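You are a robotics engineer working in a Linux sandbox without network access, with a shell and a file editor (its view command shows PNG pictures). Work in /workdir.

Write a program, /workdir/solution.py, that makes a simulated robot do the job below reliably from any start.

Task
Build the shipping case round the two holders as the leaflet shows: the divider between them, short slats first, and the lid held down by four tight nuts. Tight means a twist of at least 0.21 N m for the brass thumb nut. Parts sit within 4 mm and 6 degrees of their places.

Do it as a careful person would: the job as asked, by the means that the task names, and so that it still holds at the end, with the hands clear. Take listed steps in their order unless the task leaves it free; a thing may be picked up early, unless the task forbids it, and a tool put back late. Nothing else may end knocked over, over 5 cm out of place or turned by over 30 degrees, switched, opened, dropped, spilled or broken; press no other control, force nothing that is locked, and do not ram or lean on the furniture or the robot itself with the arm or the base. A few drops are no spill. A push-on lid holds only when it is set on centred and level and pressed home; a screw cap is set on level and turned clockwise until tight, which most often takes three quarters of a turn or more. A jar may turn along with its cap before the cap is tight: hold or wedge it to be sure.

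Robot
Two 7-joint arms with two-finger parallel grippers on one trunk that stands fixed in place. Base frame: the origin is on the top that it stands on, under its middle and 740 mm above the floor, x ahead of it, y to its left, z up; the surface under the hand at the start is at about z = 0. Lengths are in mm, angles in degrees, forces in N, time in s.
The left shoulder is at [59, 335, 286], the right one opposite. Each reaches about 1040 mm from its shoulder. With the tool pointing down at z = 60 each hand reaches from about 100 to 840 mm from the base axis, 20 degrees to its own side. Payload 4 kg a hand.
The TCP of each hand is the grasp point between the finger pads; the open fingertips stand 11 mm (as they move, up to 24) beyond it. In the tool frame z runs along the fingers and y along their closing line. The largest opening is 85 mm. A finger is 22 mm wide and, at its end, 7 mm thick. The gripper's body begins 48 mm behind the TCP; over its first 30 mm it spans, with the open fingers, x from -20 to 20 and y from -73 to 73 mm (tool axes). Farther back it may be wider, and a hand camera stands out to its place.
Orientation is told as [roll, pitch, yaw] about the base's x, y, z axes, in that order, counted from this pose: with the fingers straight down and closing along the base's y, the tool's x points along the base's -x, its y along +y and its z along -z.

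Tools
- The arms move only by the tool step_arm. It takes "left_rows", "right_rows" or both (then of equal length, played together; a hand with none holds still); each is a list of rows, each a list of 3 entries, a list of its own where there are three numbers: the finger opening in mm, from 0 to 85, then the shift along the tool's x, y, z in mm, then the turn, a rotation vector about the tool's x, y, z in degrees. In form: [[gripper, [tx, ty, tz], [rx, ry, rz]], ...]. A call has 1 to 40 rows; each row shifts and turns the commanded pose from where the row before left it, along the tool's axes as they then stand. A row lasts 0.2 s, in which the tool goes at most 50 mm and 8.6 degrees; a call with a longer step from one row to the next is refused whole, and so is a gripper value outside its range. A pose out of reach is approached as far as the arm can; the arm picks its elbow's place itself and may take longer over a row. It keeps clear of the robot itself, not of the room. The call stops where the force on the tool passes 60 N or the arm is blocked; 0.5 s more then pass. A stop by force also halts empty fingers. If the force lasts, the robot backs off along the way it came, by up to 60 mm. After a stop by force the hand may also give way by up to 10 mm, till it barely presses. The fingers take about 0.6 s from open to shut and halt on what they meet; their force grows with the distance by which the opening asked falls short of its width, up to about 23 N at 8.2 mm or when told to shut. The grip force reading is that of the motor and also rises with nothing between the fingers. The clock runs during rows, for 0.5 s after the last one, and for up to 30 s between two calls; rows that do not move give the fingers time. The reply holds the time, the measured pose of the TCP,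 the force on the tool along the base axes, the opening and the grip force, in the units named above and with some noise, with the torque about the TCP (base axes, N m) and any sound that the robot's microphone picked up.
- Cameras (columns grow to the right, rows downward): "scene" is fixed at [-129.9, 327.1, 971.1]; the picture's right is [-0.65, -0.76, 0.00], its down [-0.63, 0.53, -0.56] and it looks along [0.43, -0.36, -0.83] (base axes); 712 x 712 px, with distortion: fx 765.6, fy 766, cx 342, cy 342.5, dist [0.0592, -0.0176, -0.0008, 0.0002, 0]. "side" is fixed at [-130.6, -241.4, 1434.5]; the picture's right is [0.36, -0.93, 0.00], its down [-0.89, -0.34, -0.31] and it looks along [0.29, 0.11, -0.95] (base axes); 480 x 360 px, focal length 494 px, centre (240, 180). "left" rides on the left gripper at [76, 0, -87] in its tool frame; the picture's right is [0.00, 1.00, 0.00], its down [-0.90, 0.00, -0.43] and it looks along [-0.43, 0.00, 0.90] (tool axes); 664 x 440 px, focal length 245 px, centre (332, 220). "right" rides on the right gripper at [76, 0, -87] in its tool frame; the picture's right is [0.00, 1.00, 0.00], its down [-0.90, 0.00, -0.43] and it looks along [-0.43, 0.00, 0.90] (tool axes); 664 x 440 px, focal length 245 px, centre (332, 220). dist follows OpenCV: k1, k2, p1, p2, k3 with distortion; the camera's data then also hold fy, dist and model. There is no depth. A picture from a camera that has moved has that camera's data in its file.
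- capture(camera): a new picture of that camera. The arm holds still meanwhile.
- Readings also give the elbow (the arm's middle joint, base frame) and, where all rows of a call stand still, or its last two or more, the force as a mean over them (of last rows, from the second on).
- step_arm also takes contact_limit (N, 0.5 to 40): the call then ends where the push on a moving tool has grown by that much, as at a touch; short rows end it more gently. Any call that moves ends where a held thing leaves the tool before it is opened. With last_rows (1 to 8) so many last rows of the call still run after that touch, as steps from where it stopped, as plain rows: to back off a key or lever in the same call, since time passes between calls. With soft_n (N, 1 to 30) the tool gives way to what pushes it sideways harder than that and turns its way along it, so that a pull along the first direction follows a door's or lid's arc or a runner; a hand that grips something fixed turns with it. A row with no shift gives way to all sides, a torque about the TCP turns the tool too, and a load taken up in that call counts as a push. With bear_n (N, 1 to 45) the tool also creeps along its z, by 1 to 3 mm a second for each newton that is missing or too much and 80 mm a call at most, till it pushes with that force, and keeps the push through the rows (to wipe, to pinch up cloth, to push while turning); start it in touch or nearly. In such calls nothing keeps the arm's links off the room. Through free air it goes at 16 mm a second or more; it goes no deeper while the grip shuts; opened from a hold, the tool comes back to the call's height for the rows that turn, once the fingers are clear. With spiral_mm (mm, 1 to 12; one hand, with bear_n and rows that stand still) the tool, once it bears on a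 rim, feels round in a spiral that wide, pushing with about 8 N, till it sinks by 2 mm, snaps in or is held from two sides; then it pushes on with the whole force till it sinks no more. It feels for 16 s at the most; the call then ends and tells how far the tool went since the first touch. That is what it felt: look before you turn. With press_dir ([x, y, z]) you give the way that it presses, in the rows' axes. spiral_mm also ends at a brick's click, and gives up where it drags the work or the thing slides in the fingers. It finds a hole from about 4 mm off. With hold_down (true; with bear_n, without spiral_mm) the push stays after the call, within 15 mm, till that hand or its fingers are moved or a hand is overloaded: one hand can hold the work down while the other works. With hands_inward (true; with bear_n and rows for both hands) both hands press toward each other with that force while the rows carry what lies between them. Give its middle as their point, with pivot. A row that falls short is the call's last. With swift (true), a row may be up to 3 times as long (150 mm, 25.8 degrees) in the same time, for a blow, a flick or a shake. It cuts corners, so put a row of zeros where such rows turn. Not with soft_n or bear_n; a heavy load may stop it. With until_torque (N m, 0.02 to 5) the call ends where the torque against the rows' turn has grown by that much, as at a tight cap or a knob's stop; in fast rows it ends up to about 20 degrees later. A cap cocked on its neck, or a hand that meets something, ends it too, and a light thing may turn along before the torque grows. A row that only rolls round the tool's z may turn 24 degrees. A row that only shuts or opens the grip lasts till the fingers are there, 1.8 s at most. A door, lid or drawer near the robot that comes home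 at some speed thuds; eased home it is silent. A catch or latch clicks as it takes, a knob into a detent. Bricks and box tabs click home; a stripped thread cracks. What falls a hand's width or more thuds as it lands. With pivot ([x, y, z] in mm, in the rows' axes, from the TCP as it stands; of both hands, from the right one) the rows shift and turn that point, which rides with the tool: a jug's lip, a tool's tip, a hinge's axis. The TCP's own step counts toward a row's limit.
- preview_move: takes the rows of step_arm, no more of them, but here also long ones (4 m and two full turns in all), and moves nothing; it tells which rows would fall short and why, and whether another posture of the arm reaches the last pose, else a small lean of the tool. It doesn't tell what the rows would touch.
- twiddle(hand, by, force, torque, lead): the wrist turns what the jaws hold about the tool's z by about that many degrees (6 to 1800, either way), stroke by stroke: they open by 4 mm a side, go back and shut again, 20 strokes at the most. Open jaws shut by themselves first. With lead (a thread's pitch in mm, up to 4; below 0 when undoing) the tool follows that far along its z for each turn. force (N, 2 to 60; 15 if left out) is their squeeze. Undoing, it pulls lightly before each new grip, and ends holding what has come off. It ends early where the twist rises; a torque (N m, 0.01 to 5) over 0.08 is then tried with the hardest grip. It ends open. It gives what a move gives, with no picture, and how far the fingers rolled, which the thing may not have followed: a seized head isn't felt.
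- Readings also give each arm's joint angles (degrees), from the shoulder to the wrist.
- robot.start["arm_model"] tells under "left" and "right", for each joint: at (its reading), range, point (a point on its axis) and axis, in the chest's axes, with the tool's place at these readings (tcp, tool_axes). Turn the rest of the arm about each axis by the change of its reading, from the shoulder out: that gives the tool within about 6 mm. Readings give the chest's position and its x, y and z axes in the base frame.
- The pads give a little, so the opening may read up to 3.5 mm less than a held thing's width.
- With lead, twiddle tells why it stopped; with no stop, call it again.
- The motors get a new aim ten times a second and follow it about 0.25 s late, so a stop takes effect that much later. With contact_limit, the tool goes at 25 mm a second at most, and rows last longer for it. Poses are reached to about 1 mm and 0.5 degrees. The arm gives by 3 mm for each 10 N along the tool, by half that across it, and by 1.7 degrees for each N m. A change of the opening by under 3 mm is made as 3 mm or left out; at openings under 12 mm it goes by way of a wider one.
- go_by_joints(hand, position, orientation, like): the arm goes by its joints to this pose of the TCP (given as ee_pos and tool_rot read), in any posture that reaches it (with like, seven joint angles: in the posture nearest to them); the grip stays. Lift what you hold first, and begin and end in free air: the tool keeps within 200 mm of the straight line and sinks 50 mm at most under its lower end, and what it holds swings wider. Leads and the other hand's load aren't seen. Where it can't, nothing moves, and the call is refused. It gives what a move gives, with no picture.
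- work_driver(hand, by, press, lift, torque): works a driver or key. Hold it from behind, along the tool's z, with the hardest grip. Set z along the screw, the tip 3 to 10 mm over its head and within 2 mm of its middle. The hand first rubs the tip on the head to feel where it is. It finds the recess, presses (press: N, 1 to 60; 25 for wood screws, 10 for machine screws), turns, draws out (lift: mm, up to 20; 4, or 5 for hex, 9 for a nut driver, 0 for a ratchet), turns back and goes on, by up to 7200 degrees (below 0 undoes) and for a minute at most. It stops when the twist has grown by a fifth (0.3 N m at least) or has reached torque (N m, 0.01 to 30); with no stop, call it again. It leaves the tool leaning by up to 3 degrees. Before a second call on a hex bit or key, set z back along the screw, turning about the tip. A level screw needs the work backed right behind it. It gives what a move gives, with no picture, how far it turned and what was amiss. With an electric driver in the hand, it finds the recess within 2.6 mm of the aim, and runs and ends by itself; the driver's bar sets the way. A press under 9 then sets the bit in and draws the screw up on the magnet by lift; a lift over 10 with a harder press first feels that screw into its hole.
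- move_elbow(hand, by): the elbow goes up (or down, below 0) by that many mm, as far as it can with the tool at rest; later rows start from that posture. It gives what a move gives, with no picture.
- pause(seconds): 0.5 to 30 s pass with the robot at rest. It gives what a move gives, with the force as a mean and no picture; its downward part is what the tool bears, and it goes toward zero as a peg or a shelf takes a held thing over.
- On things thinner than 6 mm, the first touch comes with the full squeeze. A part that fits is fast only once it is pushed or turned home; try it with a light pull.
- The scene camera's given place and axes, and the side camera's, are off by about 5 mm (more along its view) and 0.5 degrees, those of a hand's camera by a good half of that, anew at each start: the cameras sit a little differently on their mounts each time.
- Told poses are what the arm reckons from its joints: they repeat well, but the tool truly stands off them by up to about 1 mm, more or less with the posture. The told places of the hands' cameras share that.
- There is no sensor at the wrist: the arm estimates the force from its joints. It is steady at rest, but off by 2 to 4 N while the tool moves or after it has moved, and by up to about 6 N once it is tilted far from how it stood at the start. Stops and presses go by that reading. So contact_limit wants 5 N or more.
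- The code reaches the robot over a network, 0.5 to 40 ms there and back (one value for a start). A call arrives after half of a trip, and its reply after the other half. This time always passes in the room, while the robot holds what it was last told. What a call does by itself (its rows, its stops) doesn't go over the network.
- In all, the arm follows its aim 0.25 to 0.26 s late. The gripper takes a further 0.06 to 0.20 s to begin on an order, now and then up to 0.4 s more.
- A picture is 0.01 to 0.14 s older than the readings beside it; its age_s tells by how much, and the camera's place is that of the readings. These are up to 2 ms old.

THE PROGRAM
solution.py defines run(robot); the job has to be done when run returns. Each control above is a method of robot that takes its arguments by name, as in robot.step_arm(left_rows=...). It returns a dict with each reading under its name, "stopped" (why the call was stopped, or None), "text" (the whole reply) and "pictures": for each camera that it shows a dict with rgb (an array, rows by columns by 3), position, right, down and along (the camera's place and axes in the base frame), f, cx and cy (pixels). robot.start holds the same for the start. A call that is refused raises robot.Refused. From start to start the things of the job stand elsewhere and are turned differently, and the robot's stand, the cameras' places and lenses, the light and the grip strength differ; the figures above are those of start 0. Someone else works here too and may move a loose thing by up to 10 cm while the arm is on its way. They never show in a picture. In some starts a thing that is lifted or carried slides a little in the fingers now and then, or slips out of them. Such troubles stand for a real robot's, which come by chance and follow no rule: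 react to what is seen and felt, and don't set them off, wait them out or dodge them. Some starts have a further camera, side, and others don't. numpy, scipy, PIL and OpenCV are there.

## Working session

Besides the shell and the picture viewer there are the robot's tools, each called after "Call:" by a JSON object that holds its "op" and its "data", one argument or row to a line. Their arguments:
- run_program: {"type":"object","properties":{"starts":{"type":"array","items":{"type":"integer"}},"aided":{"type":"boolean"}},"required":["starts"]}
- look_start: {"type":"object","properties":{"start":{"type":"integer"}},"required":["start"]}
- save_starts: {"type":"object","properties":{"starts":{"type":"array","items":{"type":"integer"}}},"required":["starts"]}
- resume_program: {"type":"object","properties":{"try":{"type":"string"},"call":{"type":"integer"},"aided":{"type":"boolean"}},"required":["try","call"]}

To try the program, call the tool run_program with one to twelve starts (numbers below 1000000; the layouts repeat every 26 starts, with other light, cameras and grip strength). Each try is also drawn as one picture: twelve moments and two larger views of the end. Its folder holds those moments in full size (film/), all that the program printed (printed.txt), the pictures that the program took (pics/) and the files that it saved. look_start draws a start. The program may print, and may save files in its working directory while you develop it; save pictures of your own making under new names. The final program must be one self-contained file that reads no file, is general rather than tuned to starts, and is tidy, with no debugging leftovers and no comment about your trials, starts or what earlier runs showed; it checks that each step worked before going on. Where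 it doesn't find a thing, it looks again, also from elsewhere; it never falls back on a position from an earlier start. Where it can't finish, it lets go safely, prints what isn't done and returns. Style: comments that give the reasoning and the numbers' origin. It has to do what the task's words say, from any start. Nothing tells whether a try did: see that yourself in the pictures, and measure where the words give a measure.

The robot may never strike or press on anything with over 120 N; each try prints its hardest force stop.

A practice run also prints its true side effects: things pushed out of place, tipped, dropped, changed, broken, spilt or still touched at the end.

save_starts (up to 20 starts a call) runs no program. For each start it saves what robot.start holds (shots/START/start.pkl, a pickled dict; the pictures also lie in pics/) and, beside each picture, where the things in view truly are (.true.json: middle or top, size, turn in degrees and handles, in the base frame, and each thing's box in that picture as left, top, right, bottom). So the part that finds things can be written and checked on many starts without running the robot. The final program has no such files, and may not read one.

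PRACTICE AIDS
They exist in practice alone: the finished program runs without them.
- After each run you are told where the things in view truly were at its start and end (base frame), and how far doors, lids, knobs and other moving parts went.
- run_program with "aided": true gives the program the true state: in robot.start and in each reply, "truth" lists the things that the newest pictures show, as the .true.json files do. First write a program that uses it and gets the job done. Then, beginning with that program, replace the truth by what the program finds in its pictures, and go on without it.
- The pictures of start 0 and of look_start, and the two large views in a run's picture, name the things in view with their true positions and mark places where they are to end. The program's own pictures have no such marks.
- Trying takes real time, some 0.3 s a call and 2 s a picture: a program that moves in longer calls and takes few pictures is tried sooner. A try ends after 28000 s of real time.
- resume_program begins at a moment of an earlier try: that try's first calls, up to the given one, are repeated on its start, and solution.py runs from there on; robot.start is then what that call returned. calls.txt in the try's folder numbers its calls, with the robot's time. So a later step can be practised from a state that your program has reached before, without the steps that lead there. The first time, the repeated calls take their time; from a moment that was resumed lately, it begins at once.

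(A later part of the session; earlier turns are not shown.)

View /workdir/tmp/a.png

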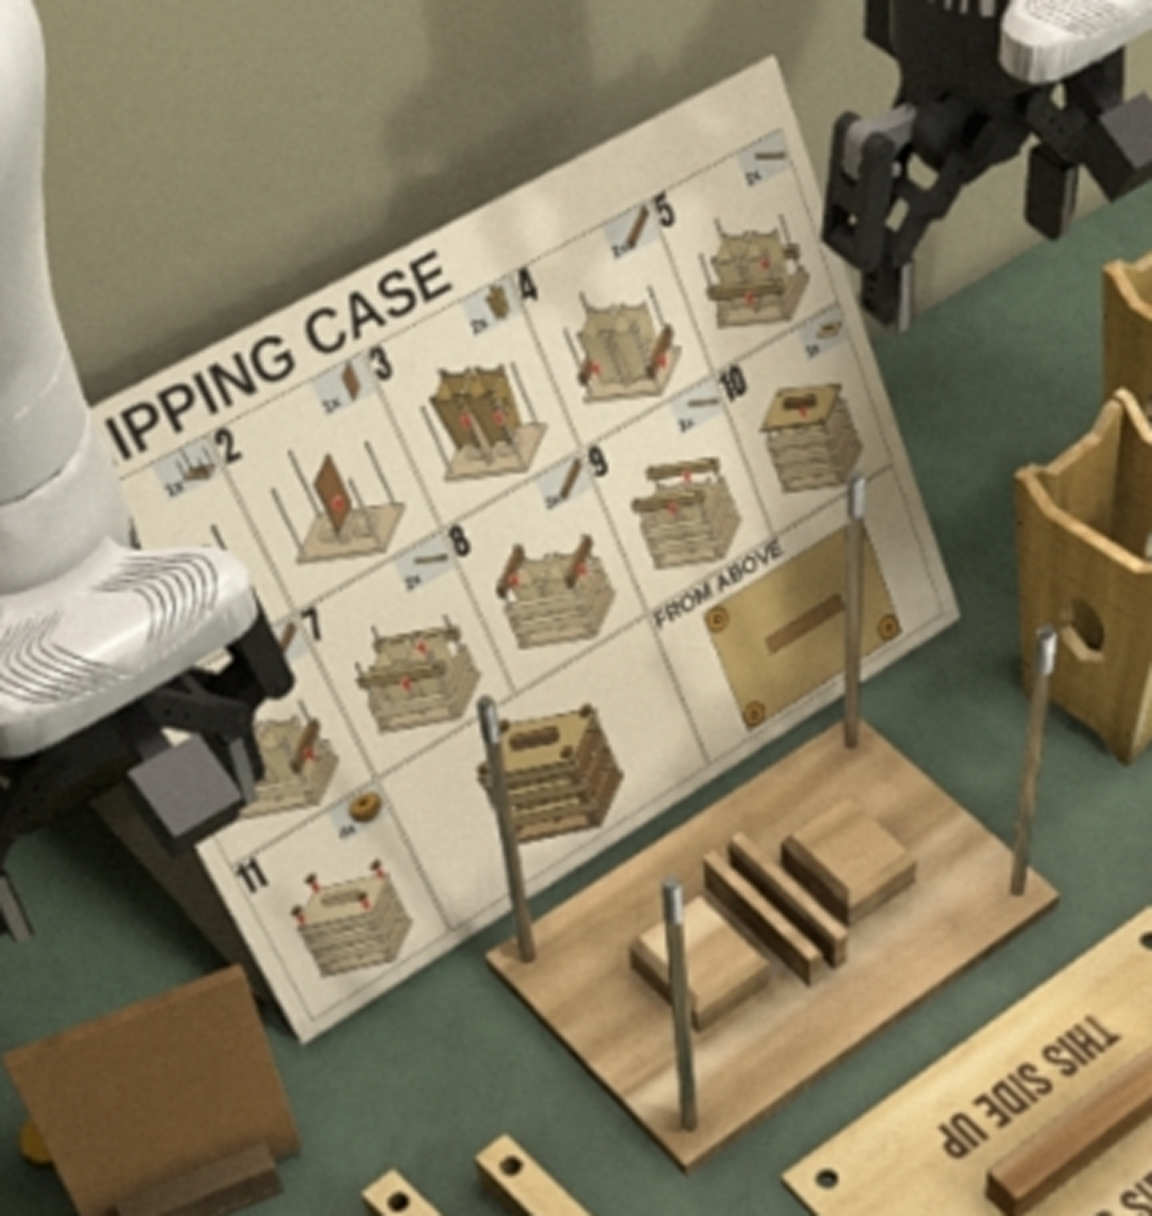

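View /workdir/tmp/b.png

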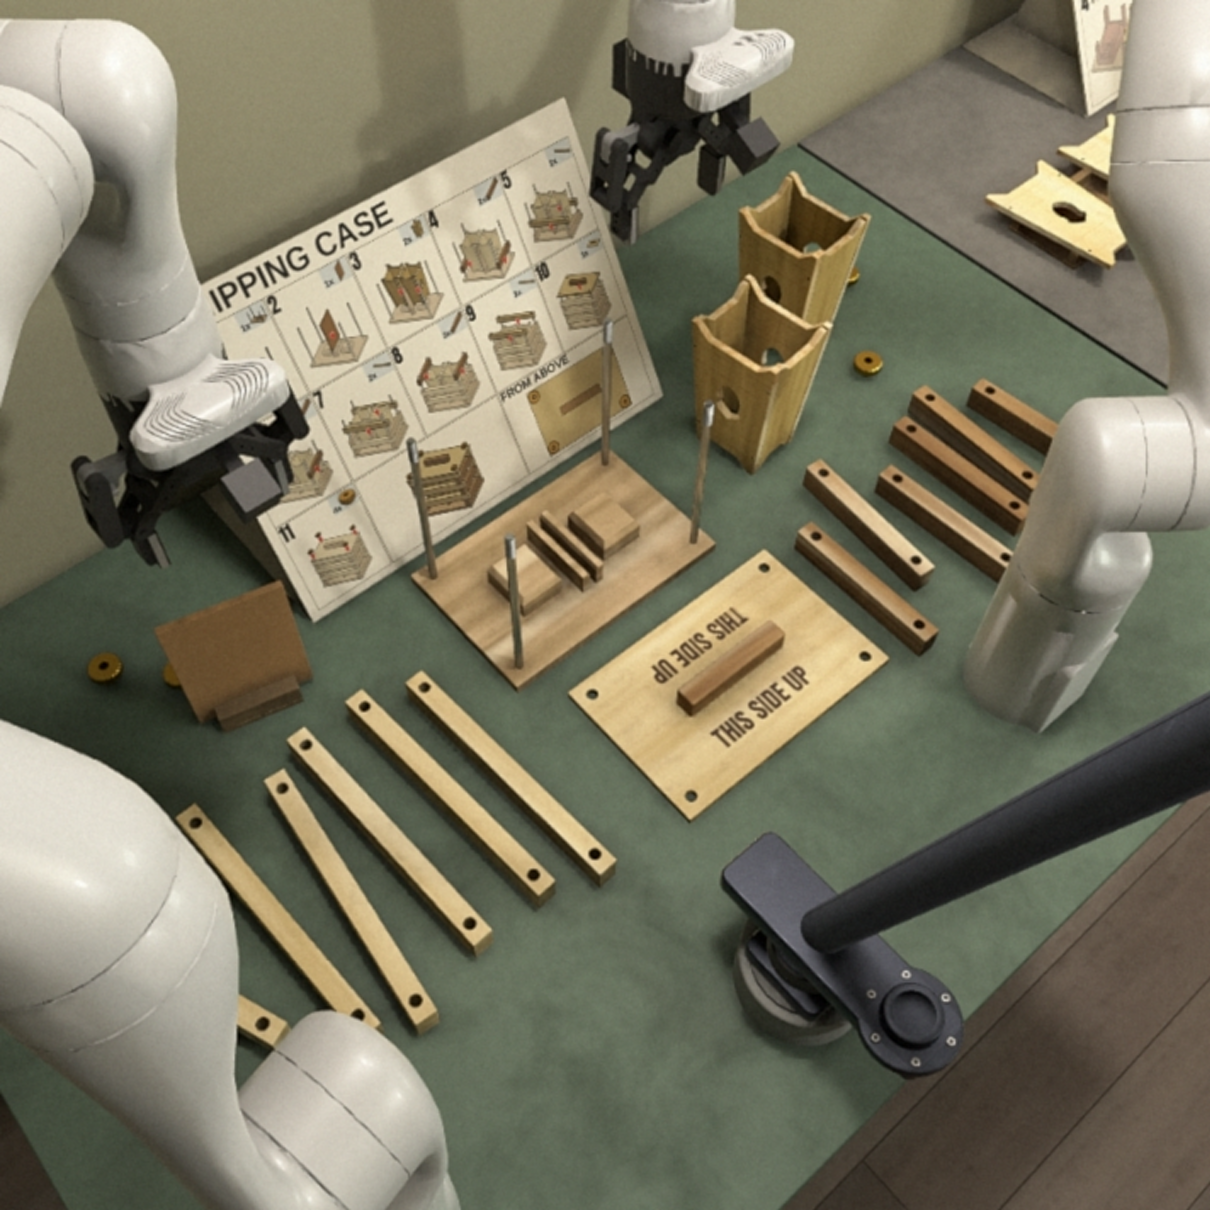

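```bash
cd /workdir && python3 -c "
import pickle,cv2,numpy as np,json
ims=[]
for st in range(26):
    s=pickle.load(open(f'shots/{st}/start.pkl','rb'))
    im=s['pictures']['scene']['rgb'][...,::-1].copy()
    cv2.putText(im,str(st),(10,40),0,1.4,(0,0,255),3)
    ims.append(cv2.resize(im,(600,600),interpolation=cv2.INTER_AREA))
ims.append(ims[0])
for k in range(3):
    g=ims[k*9:k*9+9]
    cv2.imwrite(f'tmp/m{k}.jpg',np.vstack([np.hstack(g[i*3:i*3+3]) for i in range(3)]))
for st in range(26):
    th={}
    for c in ['scene','side','left','right']:
        for t in json.load(open(f'shots/{st}/pics/000_{c}.true.json'))['things']:
            th[(t['name'],tuple(t['centre']))]=t
    print('---',st)
    for n in sorted(set(k[0] for k in th)):
        L=[t for k,t in th.items() if k[0]==n]
        print('  ',n,L[0]['size'],' '.join('(%d,%d,%d)'%(t['centre'][0],t['centre'][1],t['yaw']) for t in L))
" | head -120
```

```text
--- 0
   card divider [100.0, 6.0, 140.0] (467,181,-104)
   case floor [236.0, 154.0, 199.0] (405,-110,-90)
   long slat [236.0, 18.0, 27.0] (268,67,3) (286,114,4) (287,173,3) (267,223,-5) (286,276,3) (319,362,21)
   short slat [154.0, 18.0, 27.0] (205,-292,-1) (253,-347,-5) (203,-402,2) (236,-457,0) (251,-497,-3) (219,-556,4)
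   waxed holder [81.0, 96.0, 158.0] (407,-343,-84) (484,-476,-85)
--- 1
   card divider [100.0, 6.0, 140.0] (468,262,-87)
   case floor [236.0, 154.0, 199.0] (398,6,-87)
   long slat [236.0, 18.0, 27.0] (225,176,-2) (275,230,-3) (306,272,-1) (272,323,0) (282,372,0) (204,421,5)
   short slat [154.0, 18.0, 27.0] (204,-176,-19) (248,-253,1) (238,-294,4) (218,-345,-1) (213,-386,0) (197,-449,-13)
   waxed holder [81.0, 96.0, 158.0] (407,-243,-76) (532,-362,-93)
--- 2
   card divider [100.0, 6.0, 140.0] (456,351,-90)
   case floor [236.0, 154.0, 199.0] (405,90,-90)
   long slat [236.0, 18.0, 27.0] (264,288,1) (299,331,-3) (305,375,0) (287,416,-1) (300,476,5) (258,551,-3)
   short slat [154.0, 18.0, 27.0] (210,-51,-7) (238,-124,22) (252,-193,0) (182,-244,-2) (241,-295,-2) (264,-373,-17)
   waxed holder [81.0, 96.0, 158.0] (430,-144,-94) (442,-270,-99)
--- 3
   card divider [100.0, 6.0, 140.0] (471,265,-75)
   case floor [236.0, 154.0, 199.0] (400,-25,-88)
   long slat [236.0, 18.0, 27.0] (305,166,9) (312,221,1) (270,258,-1) (248,331,-2) (300,371,0) (226,422,-2)
   short slat [154.0, 18.0, 27.0] (282,-198,0) (265,-248,2) (261,-300,4) (265,-355,1) (253,-401,0) (192,-463,20)
   waxed holder [81.0, 96.0, 158.0] (427,-237,-92) (440,-357,-65)
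--- 4
   card divider [100.0, 6.0, 140.0] (515,220,-65)
   case floor [236.0, 154.0, 199.0] (405,-60,-90)
   long slat [236.0, 18.0, 27.0] (263,86,-1) (297,155,-12) (300,223,0) (239,276,-2) (272,328,-1) (330,406,-5)
   short slat [154.0, 18.0, 27.0] (241,-255,3) (206,-301,2) (207,-345,4) (252,-392,0) (236,-429,3) (194,-496,-12)
   waxed holder [81.0, 96.0, 158.0] (408,-236,-88) (401,-405,-105)
--- 5
   card divider [100.0, 6.0, 140.0] (479,255,-111)
   case floor [236.0, 154.0, 199.0] (405,-10,-90)
   long slat [236.0, 18.0, 27.0] (307,177,-1) (290,224,-6) (259,277,-1) (313,323,1) (247,364,-3) (289,439,-2)
   short slat [154.0, 18.0, 27.0] (222,-173,12) (251,-258,1) (245,-302,-1) (225,-344,5) (268,-400,-3) (205,-471,1)
   waxed holder [81.0, 96.0, 158.0] (412,-218,-17) (506,-378,-90)
--- 6
   card divider [100.0, 6.0, 140.0] (461,262,-88)
   case floor [236.0, 154.0, 199.0] (405,-10,-90)
   long slat [236.0, 18.0, 27.0] (216,152,-7) (299,220,-3) (220,268,0) (250,322,4) (315,384,-1) (371,475,1)
   short slat [154.0, 18.0, 27.0] (224,-192,-10) (234,-246,3) (226,-299,-2) (209,-351,-1) (230,-393,1) (249,-461,-4)
   waxed holder [81.0, 96.0, 158.0] (420,-242,-64) (450,-378,-90)
--- 7
   card divider [100.0, 6.0, 140.0] (459,204,-94)
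   case floor [236.0, 154.0, 199.0] (405,-60,-90)
   long slat [236.0, 18.0, 27.0] (268,132,3) (300,174,0) (268,227,-3) (288,276,0) (280,328,1) (237,389,11)
   short slat [154.0, 18.0, 27.0] (226,-231,0) (199,-289,-2) (214,-345,-2) (241,-400,3) (213,-447,6) (262,-533,-2)
   waxed holder [81.0, 96.0, 158.0] (404,-270,-102) (516,-396,-115)
--- 8
   card divider [100.0, 6.0, 140.0] (468,263,-94)
   case floor [236.0, 154.0, 199.0] (405,-10,-90)
   long slat [236.0, 18.0, 27.0] (273,164,12) (310,226,0) (298,274,-4) (282,320,1) (276,380,1) (293,468,-6)
   short slat [154.0, 18.0, 27.0] (190,-185,3) (225,-235,4) (230,-301,5) (262,-345,0) (180,-391,-7) (280,-484,10)
   waxed holder [81.0, 96.0, 158.0] (416,-251,-86) (550,-377,-116)
--- 9
   card divider [100.0, 6.0, 140.0] (537,339,-60)
   case floor [236.0, 154.0, 199.0] (405,90,-90)
   long slat [236.0, 18.0, 27.0] (306,276,-3) (257,326,0) (269,379,-2) (288,427,-3) (253,481,-3) (255,555,-6)
   short slat [154.0, 18.0, 27.0] (198,-64,-7) (269,-144,-4) (214,-187,-3) (190,-240,1) (278,-291,-4) (227,-344,-6)
   waxed holder [81.0, 96.0, 158.0] (427,-139,-95) (495,-250,-95)
--- 10
   card divider [100.0, 6.0, 140.0] (433,94,-75)
   case floor [236.0, 154.0, 199.0] (405,-110,-90)
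   long slat [236.0, 18.0, 27.0] (223,65,1) (257,126,5) (300,173,0) (262,217,1) (290,270,-6) (249,351,-10)
   short slat [154.0, 18.0, 27.0] (292,-272,0) (256,-346,1) (226,-394,-3) (210,-438,2) (241,-497,-4) (221,-563,-8)
   waxed holder [81.0, 96.0, 158.0] (404,-351,-103) (434,-460,-93)
--- 11
   card divider [100.0, 6.0, 140.0] (449,134,-91)
   case floor [236.0, 154.0, 199.0] (399,-103,-91)
   long slat [236.0, 18.0, 27.0] (284,85,2) (295,130,2) (272,177,4) (302,227,-2) (275,277,4) (286,349,-12)
   short slat [154.0, 18.0, 27.0] (212,-302,3) (251,-352,4) (252,-393,0) (264,-455,2) (268,-500,-5) (299,-542,0)
   waxed holder [81.0, 96.0, 158.0] (407,-333,-51) (477,-472,-94)
--- 12
   card divider [100.0, 6.0, 140.0] (473,238,-91)
   case floor [236.0, 154.0, 199.0] (401,7,-91)
   long slat [236.0, 18.0, 27.0] (252,177,4) (300,224,0) (276,275,-1) (298,325,-2) (300,371,0) (399,478,13)
   short slat [154.0, 18.0, 27.0] (185,-190,9) (229,-254,1) (229,-295,5) (236,-350,-6) (252,-391,0) (281,-433,0)
   waxed holder [81.0, 96.0, 158.0] (417,-217,-107) (407,-340,-102)
--- 13
   card divider [100.0, 6.0, 140.0] (457,127,-79)
   case floor [236.0, 154.0, 199.0] (405,-60,-90)
   long slat [236.0, 18.0, 27.0] (267,118,-2) (286,176,6) (300,223,0) (297,271,-2) (291,332,0) (270,389,-4)
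   short slat [154.0, 18.0, 27.0] (211,-230,-15) (248,-298,-5) (232,-343,-2) (199,-400,3) (237,-449,1) (237,-525,18)
   waxed holder [81.0, 96.0, 158.0] (415,-250,-74) (498,-388,-76)
--- 14
   card divider [100.0, 6.0, 140.0] (460,359,-78)
   case floor [236.0, 154.0, 199.0] (395,85,-90)
   long slat [236.0, 18.0, 27.0] (300,275,0) (275,326,-6) (300,373,0) (300,422,0) (213,474,2) (224,548,13)
   short slat [154.0, 18.0, 27.0] (252,-98,-10) (252,-144,0) (312,-190,3) (255,-246,7) (213,-301,3) (309,-398,26)
   waxed holder [81.0, 96.0, 158.0] (417,-100,-96) (484,-247,-85)
--- 15
   card divider [100.0, 6.0, 140.0] (508,164,-101)
   case floor [236.0, 154.0, 199.0] (405,-110,-90)
   long slat [236.0, 18.0, 27.0] (286,72,-7) (264,125,2) (224,185,-1) (275,231,0) (302,278,-4) (278,338,2)
   short slat [154.0, 18.0, 27.0] (248,-299,7) (254,-348,1) (227,-387,3) (294,-447,6) (257,-498,6) (252,-577,6)
   waxed holder [81.0, 96.0, 158.0] (422,-321,-11) (532,-449,-80)
--- 16
   card divider [100.0, 6.0, 140.0] (445,162,-56)
   case floor [236.0, 154.0, 199.0] (399,-111,-92)
   long slat [236.0, 18.0, 27.0] (282,81,2) (267,124,0) (205,175,1) (293,235,-1) (300,271,0) (348,375,-3)
   short slat [154.0, 18.0, 27.0] (207,-272,-11) (249,-342,-7) (181,-393,5) (243,-446,4) (226,-497,4) (225,-567,24)
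   waxed holder [81.0, 96.0, 158.0] (423,-331,-96) (439,-465,-90)
--- 17
   card divider [100.0, 6.0, 140.0] (465,340,-90)
   case floor [236.0, 154.0, 199.0] (404,76,-90)
   long slat [236.0, 18.0, 27.0] (286,249,0) (283,309,-10) (303,374,-1) (252,424,1) (300,471,0) (318,579,-34)
   short slat [154.0, 18.0, 27.0] (261,-92,5) (217,-147,8) (245,-199,-3) (243,-251,0) (265,-294,-1) (361,-376,28)
   waxed holder [81.0, 96.0, 158.0] (411,-155,-88) (545,-276,-66)
--- 18
   card divider [100.0, 6.0, 140.0] (458,93,-93)
   case floor [236.0, 154.0, 199.0] (395,-105,-91)
   long slat [236.0, 18.0, 27.0] (265,73,-7) (300,124,0) (217,175,0) (250,224,6) (300,276,3) (372,361,2)
   short slat [154.0, 18.0, 27.0] (242,-287,13) (244,-348,-2) (252,-393,0) (195,-432,-3) (199,-480,4) (244,-533,3)
   waxed holder [81.0, 96.0, 158.0] (414,-328,-114) (475,-451,-89)
--- 19
   card divider [100.0, 6.0, 140.0] (473,377,-87)
   case floor [236.0, 154.0, 199.0] (405,90,-90)
   long slat [236.0, 18.0, 27.0] (284,281,-4) (300,324,0) (276,372,7) (300,422,0) (280,468,2) (315,534,6)
   short slat [154.0, 18.0, 27.0] (231,-100,6) (252,-144,0) (190,-184,-3) (254,-239,11) (249,-294,-2) (270,-347,0)
   waxed holder [81.0, 96.0, 158.0] (407,-137,-113) (436,-274,-97)Exception ignored on flushing sys.stdout:
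BrokenPipeError: [Errno 32] Broken pipe
```

View /workdir/tmp/m0.jpg

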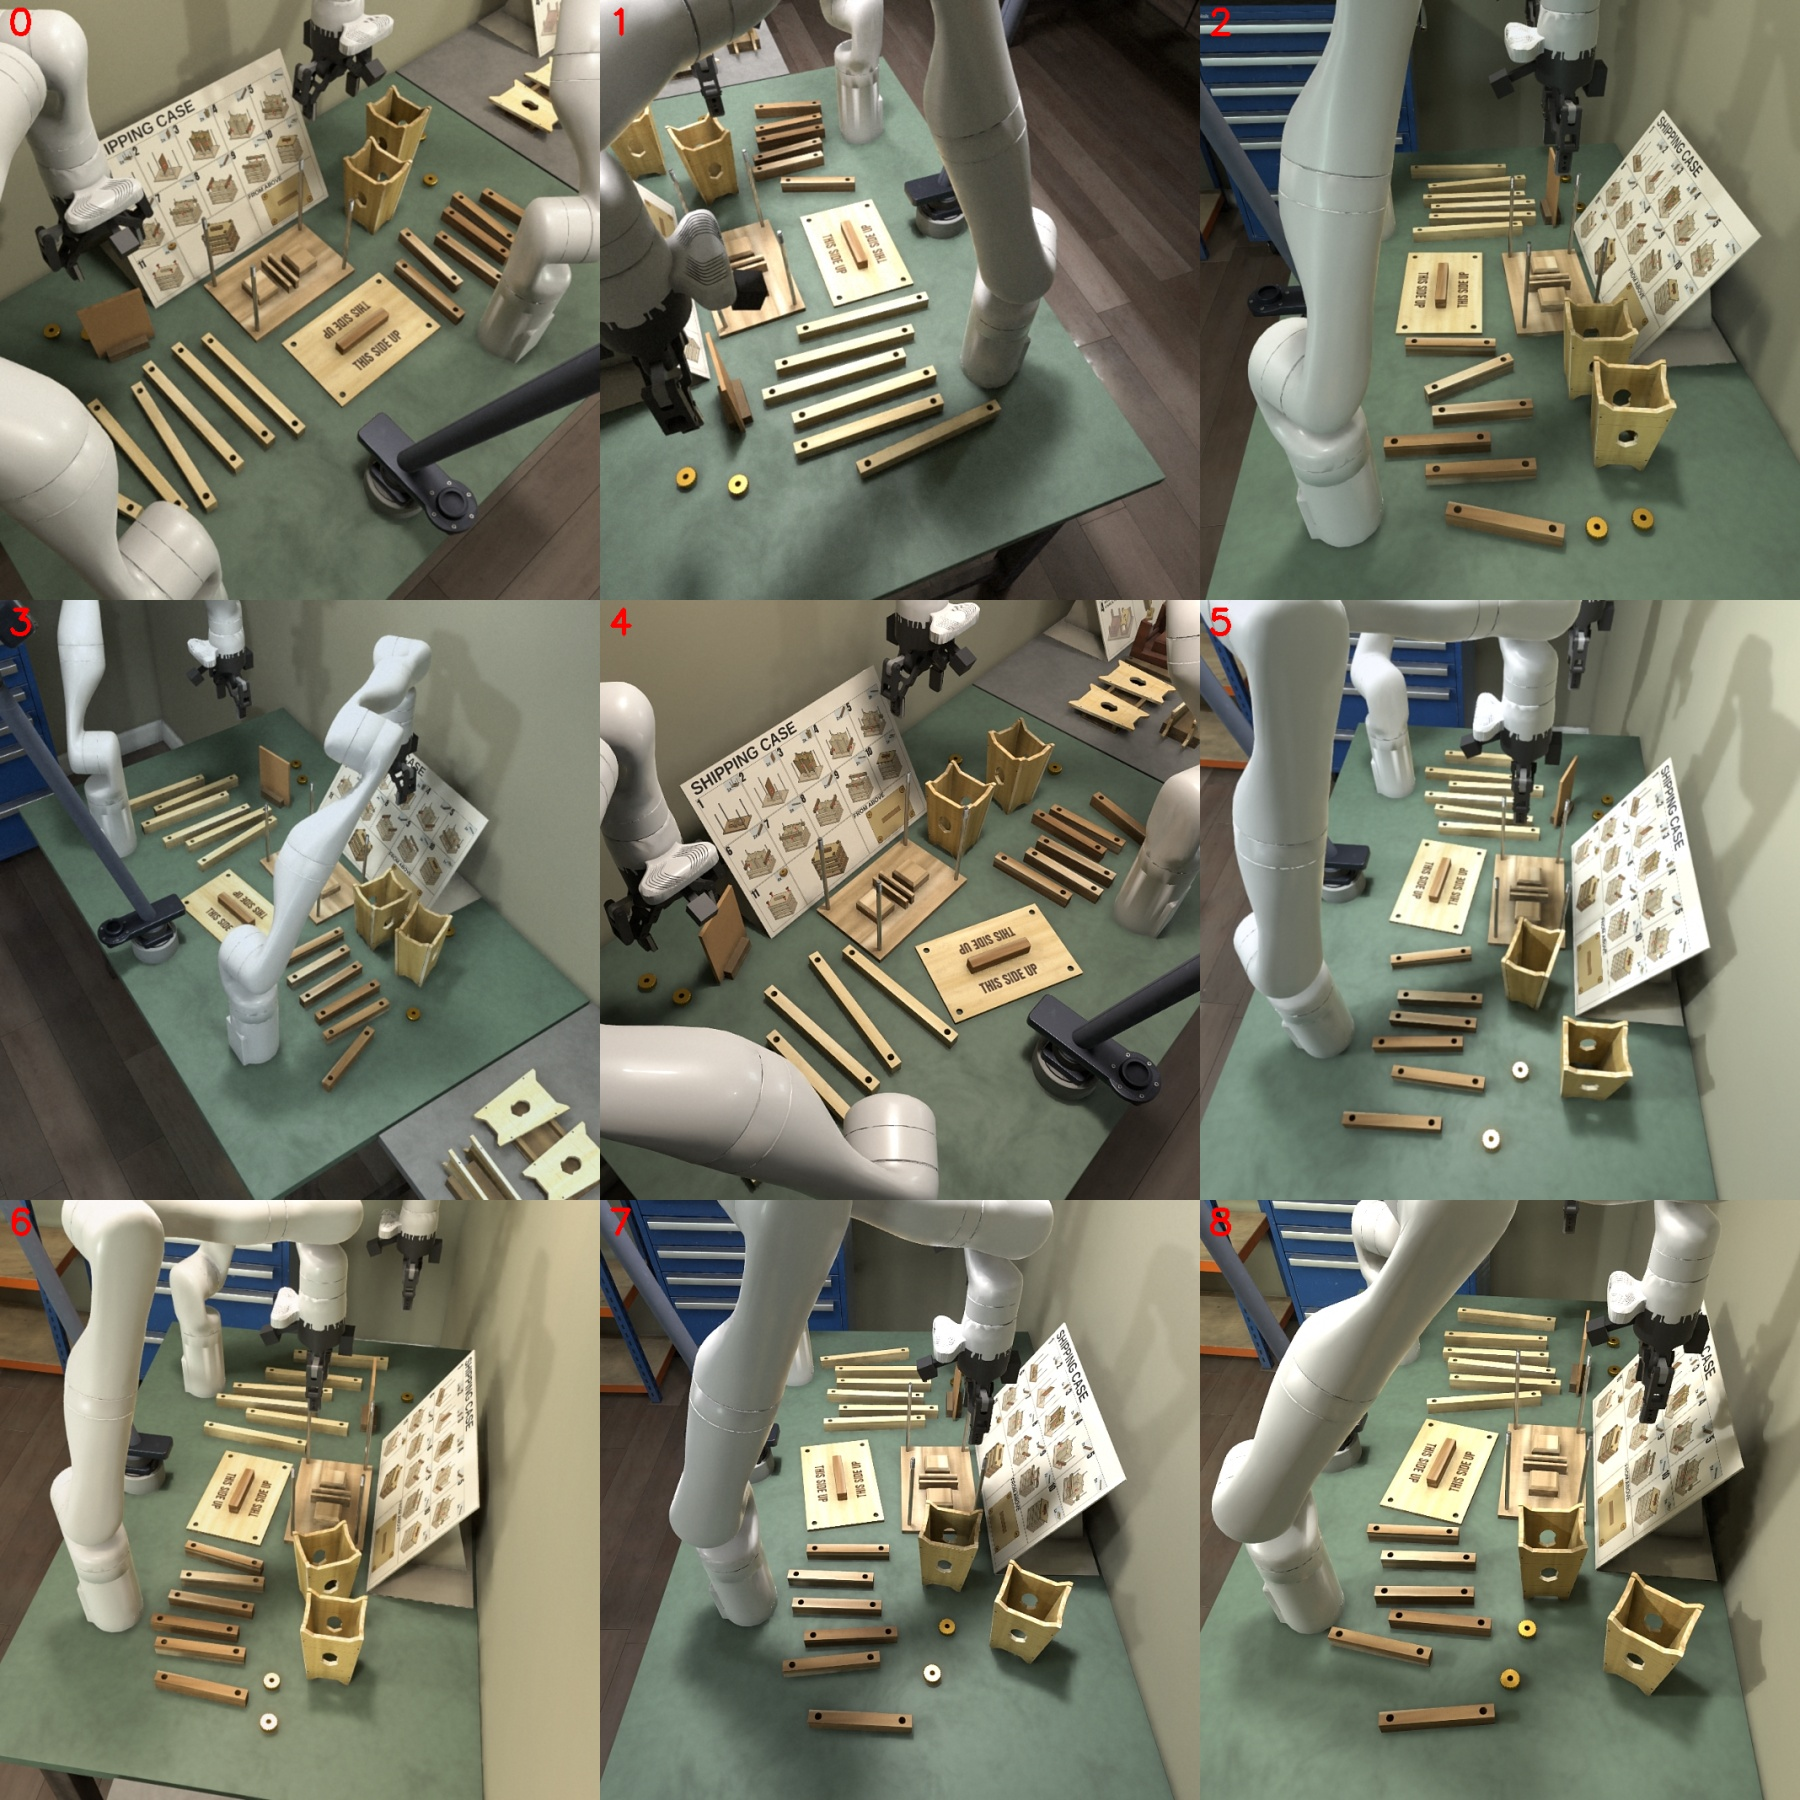

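```bash
cd /workdir && mkdir -p dev && cat > dev/base.py <<'EOF'
import time, pickle
import numpy as np
import cv2
from scipy.spatial.transform import Rotation as Rot

R0 = np.diag([-1.0, 1.0, -1.0])
def rpy(r, p, y):
    return Rot.from_euler('xyz', [r, p, y], degrees=True).as_matrix() @ R0
def to_rpy(R):
    return Rot.from_matrix(R @ R0).as_euler('xyz', degrees=True)

class Bot:
    def __init__(s, robot):
        s.r = robot; s.last = robot.start; s.grip = {h: min(85., robot.start[h+'_grip_width']) for h in ('left','right')}
        s.log = []
    def pose(s, h):
        return np.array(s.last[h+'_ee_pos'], float), rpy(*s.last[h+'_tool_rot'])
    def rows(s, h, p, R, g=None, step=45., turn=8.):
        p0, Ra = s.pose(h)
        g = s.grip[h] if g is None else g
        rv = Rot.from_matrix(Ra.T @ R).as_rotvec(degrees=True)
        n = int(max(1, np.ceil(np.linalg.norm(p-p0)/step), np.ceil(np.linalg.norm(rv)/turn)))
        out = []
        for i in range(n):
            Ri = Ra @ Rot.from_rotvec(rv*i/n, degrees=True).as_matrix()
            out.append([float(g), (Ri.T @ (p-p0)/n).tolist(), (rv/n).tolist()])
        return out
    def move(s, h, p, R, g=None, step=45., turn=8., still=0, **kw):
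        p = np.array(p, float)
        rows = s.rows(h, p, R, g, step, turn)
        rows += [[rows[-1][0], [0,0,0], [0,0,0]]]*still
        s.grip[h] = rows[-1][0]
        t = time.time()
        for i in range(0, len(rows), 40):
            s.last = s.r.step_arm(**{h+'_rows': rows[i:i+40]}, **kw)
            if s.last['stopped']: break
        L = s.last
        print(h, 'to', np.round(p,1), np.round(to_rpy(R),1), '->', L[h+'_ee_pos'], L[h+'_tool_rot'], 'F', L[h+'_ft_force'], 'M', L[h+'_moment'], 'w', L[h+'_grip_width'], L[h+'_gripper_force'], 'stop', L['stopped'], 't', L['time'], 'q', L[h+'_joint angles'], 'real %.1f' % (time.time()-t), list(L.get('pictures', {})))
        return L
    def cap(s, cam, tag=''):
        t = time.time()
        L = s.r.capture(camera=cam)
        d = {k: v for k, v in L.items() if k != 'pictures'}
        d['pictures'] = {c: dict(v) for c, v in L['pictures'].items()}
        d['tag'] = tag
        s.log.append(d)
        print('cap', cam, tag, len(s.log)-1, 'real %.1f' % (time.time()-t), list(L))
        return L['pictures'][cam]
    def save(s):
        pickle.dump(s.log, open('log.pkl', 'wb'))
EOF
cat dev/base.py > solution.py; cat >> solution.py <<'EOF'

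def run(robot):
    b = Bot(robot)
    print(robot.start.get('truth'))
    print([m for m in dir(robot) if not m.startswith('_')])
    L = b.move('left', [427, 300, 330], rpy(0,0,0))
    print(L['text'])
    b.move('right', [440, -110, 300], rpy(0,0,0)); b.cap('right', 'top')
    print(b.log[-1])
    b.move('right', [440, -110, 240], rpy(0,0,0)); b.cap('right', 'top')
    b.move('right', [405, -110, 240], rpy(0,0,40)); b.cap('right', 'top')
    b.move('right', [405, -110, 240], rpy(0,0,90)); b.cap('right', 'top')
    b.move('right', [405, -110, 240], rpy(0,0,-45)); b.cap('right', 'top')
    b.move('right', [440, -110, 260], rpy(0,-25,0)); b.cap('right', 'leaflet')
    b.move('right', [480, -110, 260], rpy(0,-25,0)); b.cap('right', 'leaflet')
    b.move('right', [300, -110, 260], rpy(0,0,0)); b.cap('right', 'lid')
    b.move('right', [280, -110, 120], rpy(0,0,0)); b.cap('right', 'lid')
    b.move('right', [280, -110, 100], rpy(0,-30,0)); b.cap('right', 'floor')
    b.move('right', [280, -300, 260], rpy(0,0,0)); b.cap('right', 'slats')
    b.move('right', [260, -350, 100], rpy(0,0,0)); b.cap('right', 'slats')
    b.move('right', [290, -350, 100], rpy(0,-40,0)); b.cap('right', 'holder')
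    b.move('right', [290, -350, 260], rpy(0,0,0))
    b.move('right', [440, -345, 230], rpy(0,0,0)); b.cap('right', 'holder')
    b.move('right', [440, -345, 230], rpy(0,0,60)); b.cap('right', 'holder')
    b.move('right', [400, -500, 250], rpy(0,0,0)); b.cap('right', 'nut')
    b.move('left', [480, 180, 220], rpy(0,0,0)); b.cap('left', 'div')
    b.move('left', [480, 300, 220], rpy(0,0,-60)); b.cap('left', 'div')
    b.move('left', [520, 330, 80], rpy(0,0,-60)); b.cap('left', 'div')
    b.cap('scene')
    b.save()
EOF
```

```text
(no output)
```

Call:
{"op": "run_program", "data": {
  "starts": [0],
  "aided": true
}}

```text
start 0: the program ran to its end; ended at 37 s after 41 calls; force stops 0; side effects: none; picture: runs/003_start0/film.png
truly, at the start (base frame, mm): case floor middle [405.0, -110.0, 99.0], turned -90.0 degrees; short slat middle [205.0, -292.0, 14.0], turned -1.0 degrees; short slat middle [253.0, -347.0, 14.0], turned -5.0 degrees; long slat middle [268.0, 67.0, 14.0], turned 3.0 degrees; long slat middle [286.0, 114.0, 14.0], turned 4.0 degrees; short slat middle [203.0, -402.0, 14.0], turned 2.0 degrees; short slat middle [236.0, -457.0, 14.0], turned 0.0 degrees; long slat middle [287.0, 173.0, 14.0], turned 3.0 degrees; long slat middle [267.0, 223.0, 14.0], turned -5.0 degrees; short slat middle [251.0, -497.0, 14.0], turned -3.0 degrees; short slat middle [219.0, -556.0, 14.0], turned 4.0 degrees; long slat middle [286.0, 276.0, 14.0], turned 3.0 degrees; long slat middle [319.0, 362.0, 14.0], turned 21.0 degrees; waxed holder middle [407.0, -343.0, 79.0], turned -84.0 degrees; waxed holder middle [484.0, -476.0, 79.0], turned -85.0 degrees; card divider middle [467.0, 181.0, 76.0], turned -104.0 degrees
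truly, at the end (base frame, mm): case floor middle [405.0, -110.0, 99.0], turned -90.0 degrees; short slat middle [205.0, -292.0, 14.0], turned -1.0 degrees; short slat middle [253.0, -347.0, 14.0], turned -5.0 degrees; long slat middle [268.0, 67.0, 14.0], turned 3.0 degrees; long slat middle [286.0, 114.0, 14.0], turned 4.0 degrees; short slat middle [203.0, -402.0, 14.0], turned 2.0 degrees; short slat middle [236.0, -457.0, 14.0], turned 0.0 degrees; long slat middle [287.0, 173.0, 14.0], turned 3.0 degrees; long slat middle [267.0, 223.0, 14.0], turned -5.0 degrees; short slat middle [251.0, -497.0, 14.0], turned -3.0 degrees; short slat middle [219.0, -556.0, 14.0], turned 4.0 degrees; long slat middle [286.0, 276.0, 14.0], turned 3.0 degrees; long slat middle [319.0, 362.0, 14.0], turned 21.0 degrees; waxed holder middle [407.0, -343.0, 79.0], turned -84.0 degrees; waxed holder middle [484.0, -476.0, 79.0], turned -85.0 degrees; card divider middle [467.0, 181.0, 76.0], turned -104.0 degrees
 0.0 stop None t 23.7 q [-58.6, 63.4, -103.9, 144.7, 63.2, 76.3, 93.9] real 1.4 []
cap right slats 11 real 0.8 ['stopped', 'text', 'taken', 'truth', 'pictures']
right to [ 290. -350.  100.] [  0. -40.   0.] -> [260.1, -351.8, 100.6] [-0.4, 0.1, -0.1] F [-0.1, -1.5, 2.4] M [0.23, 0.06, 0.06] w 85.1 0.1 stop None t 24.4 q [-58.8, 63.3, -104.0, 144.7, 63.2, 76.4, 94.1] real 0.8 []
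cap right holder 12 real 0.5 ['stopped', 'text', 'taken', 'truth', 'pictures']
right to [ 290. -350.  260.] [0. 0. 0.] -> [288.6, -349.4, 260.1] [-0.2, -0.6, -0.1] F [0.7, 0.0, 1.7] M [-0.07, 0.09, -0.03] w 85.1 0.1 stop None t 25.8 q [-66.7, 53.1, -124.9, 121.8, 41.8, 94.2, 111.1] real 1.5 []
right to [ 440. -345.  230.] [0. 0. 0.] -> [440.4, -345.9, 229.7] [0.2, 0.4, -0.1] F [-0.2, -0.6, 3.2] M [0.12, -0.02, 0.04] w 85.1 0.1 stop None t 27.3 q [-50.0, 59.8, -104.4, 102.7, 56.8, 95.7, 121.6] real 1.5 []
cap right holder 13 real 0.5 ['stopped', 'text', 'taken', 'truth', 'pictures']
right to [ 440. -345.  230.] [ 0.  0. 60.] -> [440.0, -344.5, 230.1] [0.0, 0.0, 60.1] F [0.7, -1.0, 2.4] M [0.11, 0.15, 0.05] w 85.1 0.2 stop None t 29.4 q [-45.4, 69.5, -114.9, 103.2, 63.1, 107.6, 173.5] real 2.1 []
cap right holder 14 real 0.7 ['stopped', 'text', 'taken', 'truth', 'pictures']
right to [ 400. -500.  250.] [0. 0. 0.] -> [399.5, -500.7, 249.7] [0.0, -0.2, -0.1] F [0.8, -0.7, 2.4] M [0.12, 0.17, 0.04] w 85.1 0.0 stop None t 31.6 q [-73.1, 61.7, -109.8, 101.0, 57.9, 101.5, 143.6] real 2.0 []
cap right nut 15 real 0.5 ['stopped', 'text', 'taken', 'truth', 'pictures']
left to [480. 180. 220.] [0. 0. 0.] -> [479.9, 179.5, 219.6] [0.1, 0.1, 0.1] F [-0.2, -1.6, -1.0] M [0.2, -0.03, -0.07] w 85.1 0.1 stop None t 33.0 q [-9.2, 30.0, -44.0, 92.6, 22.3, 66.6, 139.9] real 1.7 []
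cap left div 16 real 0.5 ['stopped', 'text', 'taken', 'truth', 'pictures']
left to [480. 300. 220.] [  0.   0. -60.] -> [480.2, 301.2, 219.5] [0.1, -0.2, -60.2] F [-1.1, -0.1, -1.8] M [0.06, -0.15, -0.01] w 85.1 0.0 stop None t 35.5 q [-38.5, 66.9, -106.7, 97.2, 64.5, 102.2, 175.3] real 2.8 []
cap left div 17 real 0.8 ['stopped', 'text', 'taken', 'truth', 'pictures']
left to [520. 330.  80.] [  0.   0. -60.] -> [517.2, 328.1, 89.1] [-0.1, 0.2, -59.8] F [-1.8, -0.9, -0.8] M [0.15, -0.35, 0.0] w 85.1 0.1 stop None t 37.1 q [-34.1, 95.8, -116.8, 100.2, 91.2, 117.5, 175.3] real 1.6 []
cap left div 18 real 0.5 ['stopped', 'text', 'taken', 'truth', 'pictures']
cap scene  19 real 0.9 ['stopped', 'text', 'taken', 'truth', 'pictures']
```

```bash
cd /workdir && ls runs/003_start0 runs/003_start0/*/ | head -120; cut -c1-700 runs/003_start0/printed.txt | head -80; head -20 runs/003_start0/calls.txt | cut -c1-300
```

```text
runs/003_start0:
calls.txt
film
film.png
log.pkl
pics
printed.txt
solution.py

runs/003_start0/film/:
00_0s.png
01_5s.png
02_5s.png
03_13s.png
04_18s.png
05_24s.png
06_24s.png
07_29s.png
08_36s.png
09_37s.png
10_37s.png
11_37s.png

runs/003_start0/pics/:
000_left.json
000_left.png
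000_right.json
000_right.png
000_scene.json
000_scene.png
000_side.json
000_side.png
003_right.json
003_right.png
006_right.json
006_right.png
008_right.json
008_right.png
010_right.json
010_right.png
013_right.json
013_right.png
015_right.json
015_right.png
017_right.json
017_right.png
019_right.json
019_right.png
022_right.json
022_right.png
024_right.json
024_right.png
026_right.json
026_right.png
029_right.json
029_right.png
031_right.json
031_right.png
034_right.json
034_right.png
037_right.json
037_right.png
039_right.json
039_right.png
041_left.json
041_left.png
044_left.json
044_left.png
046_left.json
046_left.png
047_scene.json
047_scene.png
[{'name': 'case floor', 'centre': [405.0, -110.0, 99.0], 'size': [236.0, 154.0, 199.0], 'yaw': -90.0, 'tilt': 0, 'foot_top_z': [0.0, 199.0]}, {'name': 'short slat', 'centre': [205.0, -292.0, 14.0], 'size': [154.0, 18.0, 27.0], 'yaw': -1.0, 'tilt': 0, 'foot_top_z': [0.0, 27.0]}, {'name': 'short slat', 'centre': [253.0, -347.0, 14.0], 'size': [154.0, 18.0, 27.0], 'yaw': -5.0, 'tilt': 0, 'foot_top_z': [0.0, 27.0]}, {'name': 'long slat', 'centre': [268.0, 67.0, 14.0], 'size': [236.0, 18.0, 27.0], 'yaw': 3.0, 'tilt': 0, 'foot_top_z': [0.0, 27.0]}, {'name': 'long slat', 'centre': [286.0, 114.0, 14.0], 'size': [236.0, 18.0, 27.0], 'yaw': 4.0, 'tilt': 0, 'foot_top_z': [0.0, 27.0]}, {'name': 'short s
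['Refused', 'start']
left to [427. 300. 330.] [0. 0. 0.] -> [427.2, 300.0, 330.5] [-0.2, -0.1, 0.0] F [-1.4, -2.0, -0.9] M [0.34, -0.24, -0.12] w 85.1 0.0 stop None t 1.4 q [-34.3, 12.9, -48.1, 92.1, 9.6, 79.2, 165.2] real 1.7 []
time: 1.4
left_ee_pos: [427.2, 300.0, 330.5]
left_tool_rot: [-0.2, -0.1, 0.0]
left_ft_force: [-1.4, -2.0, -0.9]
left_moment: [0.34, -0.24, -0.12]
left_grip_width: 85.1
left_gripper_force: 0.0
left_joint angles: [-34.3, 12.9, -48.1, 92.1, 9.6, 79.2, 165.2]
left_elbow: [128.8, 387.1, 696.9]
right_ee_pos: [468.1, -276.2, 285.1]
right_tool_rot: [0.0, 0.0, 0.0]
right_ft_force: [0.0, 0.1, 0.1]
right_moment: [-0.01, -0.01, -0.01]
right_grip_width: 85.1
right_gripper_force: 0.0
right_joint angles: [-39.7, 38.5, -82.8, 90.9, 38.4, 84.8, 134.8]
right_elbow: [250.9, -503.0, 618.8]
left joints allow a turn about the tool's z of: [60.0, -350.0]
chest position: [-0.0, -0.1, 285.9]
chest axes: [[1.0, 0.0001, 0.0], [-0.0001, 1.0, 0.0], [0.0, 0.0, 1.0]]
right to [ 440. -110.  300.] [0. 0. 0.] -> [440.3, -110.7, 300.0] [0.0, -0.1, 0.0] F [-0.5, -2.3, 1.5] M [0.3, -0.13, -0.03] w 85.1 0.1 stop None t 3.5 q [-12.1, 36.8, -75.2, 83.9, 35.5, 86.2, 117.6] real 1.9 []
cap right top 0 real 0.5 ['stopped', 'text', 'taken', 'truth', 'pictures']
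{'stopped': None, 'text': 'taken', 'taken': '', 'truth': [{'name': 'case floor', 'centre': [405.0, -110.0, 99.0], 'size': [236.0, 154.0, 199.0], 'yaw': -90.0, 'tilt': 0, 'foot_top_z': [0.0, 199.0]}, {'name': 'short slat', 'centre': [205.0, -292.0, 14.0], 'size': [154.0, 18.0, 27.0], 'yaw': -1.0, 'tilt': 0, 'foot_top_z': [0.0, 27.0]}, {'name': 'short slat', 'centre': [253.0, -347.0, 14.0], 'size': [154.0, 18.0, 27.0], 'yaw': -5.0, 'tilt': 0, 'foot_top_z': [0.0, 27.0]}, {'name': 'long slat', 'centre': [268.0, 67.0, 14.0], 'size': [236.0, 18.0, 27.0], 'yaw': 3.0, 'tilt': 0, 'foot_top_z': [0.0, 27.0]}, {'name': 'long slat', 'centre': [286.0, 114.0, 14.0], 'size': [236.0, 18.0, 27.0], 'yaw': 4.0,
        [ 39,  29,  17],
        [ 42,  30,  17],
        ...,
        [108,  93,  60],
        [108,  94,  63],
        [105,  96,  61]],

       [[ 47,  33,  19],
        [ 44,  32,  19],
        [ 41,  31,  19],
        ...,
        [109,  94,  63],
        [112,  95,  65],
        [110,  97,  63]],

       [[ 43,  30,  16],
        [ 44,  33,  19],
        [ 41,  31,  16],
        ...,
        [110,  93,  64],
        [112,  95,  64],
        [114,  99,  64]],

       ...,

       [[ 55,  55,  50],
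        [ 55,  57,  51],
        [ 57,  55,  50],
        ...,
        [ 44,  45,  40],
        [ 42,  42,  40],
        [ 43,  42,  40]],

       [[ 58,  58,  54],
        [ 54,  55,  51],
        [ 57,  57,  52],
        ...,
        [ 45,  45,  42],
        [ 47,  49,  47],
        [ 46,  46,  44]],

       [[ 63,  60,  61],
        [ 62,  59,  58],
        [ 60,  59,  54],
        ...,
        [ 42,  42,  38],
        [ 45,  46,  41],
        [ 42,  41,  39]]], shape=(440, 664, 3), dtype=uint8)}}, 'tag': 'top'}
right to [ 440. -110.  240.] [0. 0. 0.] -> [439.6, -109.8, 240.3] [0.0, -0.1, 0.0] F [-0.8, 0.0, 0.6] M [0.11, -0.15, -0.03] w 85.1 0.1 stop None t 5.2 q [-11.8, 40.4, -73.5, 91.5, 39.5, 78.2, 113.6] real 1.6 []
cap right top 1 real 1.0 ['stopped', 'text', 'taken', 'truth', 'pictures']
right to [ 405. -110.  240.] [ 0.  0. 40.] -> [405.4, -110.2, 240.7] [-0.1, -0.1, 40.0] F [0.2, -0.2, 1.9] M [0.08, 0.03, -0.03] w 85.1 0.1 stop None t 6.9 q [-14.7, 44.1, -84.8, 96.9, 44.6, 81.4, 143.6] real 2.1 []
cap right top 2 real 0.6 ['stopped', 'text', 'taken', 'truth', 'pictures']
right to [ 405. -110.  240.] [ 0.  0. 90.] -> [404.8, -110.0, 239.2] [0.4, -0.1, 89.8] F [1.4, -0.6, 2.8] M [0.11, 0.25, 0.07] w 85.1 0.0 stop None t 8.9 q [-10.2, 66.1, -109.8, 96.8, 62.6, 104.9, 175.3] real 2.0 []
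cap right top 3 real 0.6 ['stopped', 'text', 'taken', 'truth', 'pictures']
1 1.4 s step_arm
2 3.5 s step_arm
3 3.5 s capture
4 5.2 s step_arm
5 5.2 s capture
6 6.9 s step_arm
7 6.9 s capture
8 8.9 s step_arm
9 8.9 s capture
10 12.8 s step_arm
11 12.8 s capture
12 14.8 s step_arm
13 14.8 s capture
14 15.5 s step_arm
15 15.5 s capture
16 17.1 s step_arm
17 17.1 s capture
18 18.4 s step_arm
19 18.4 s capture
20 19.9 s step_arm
```

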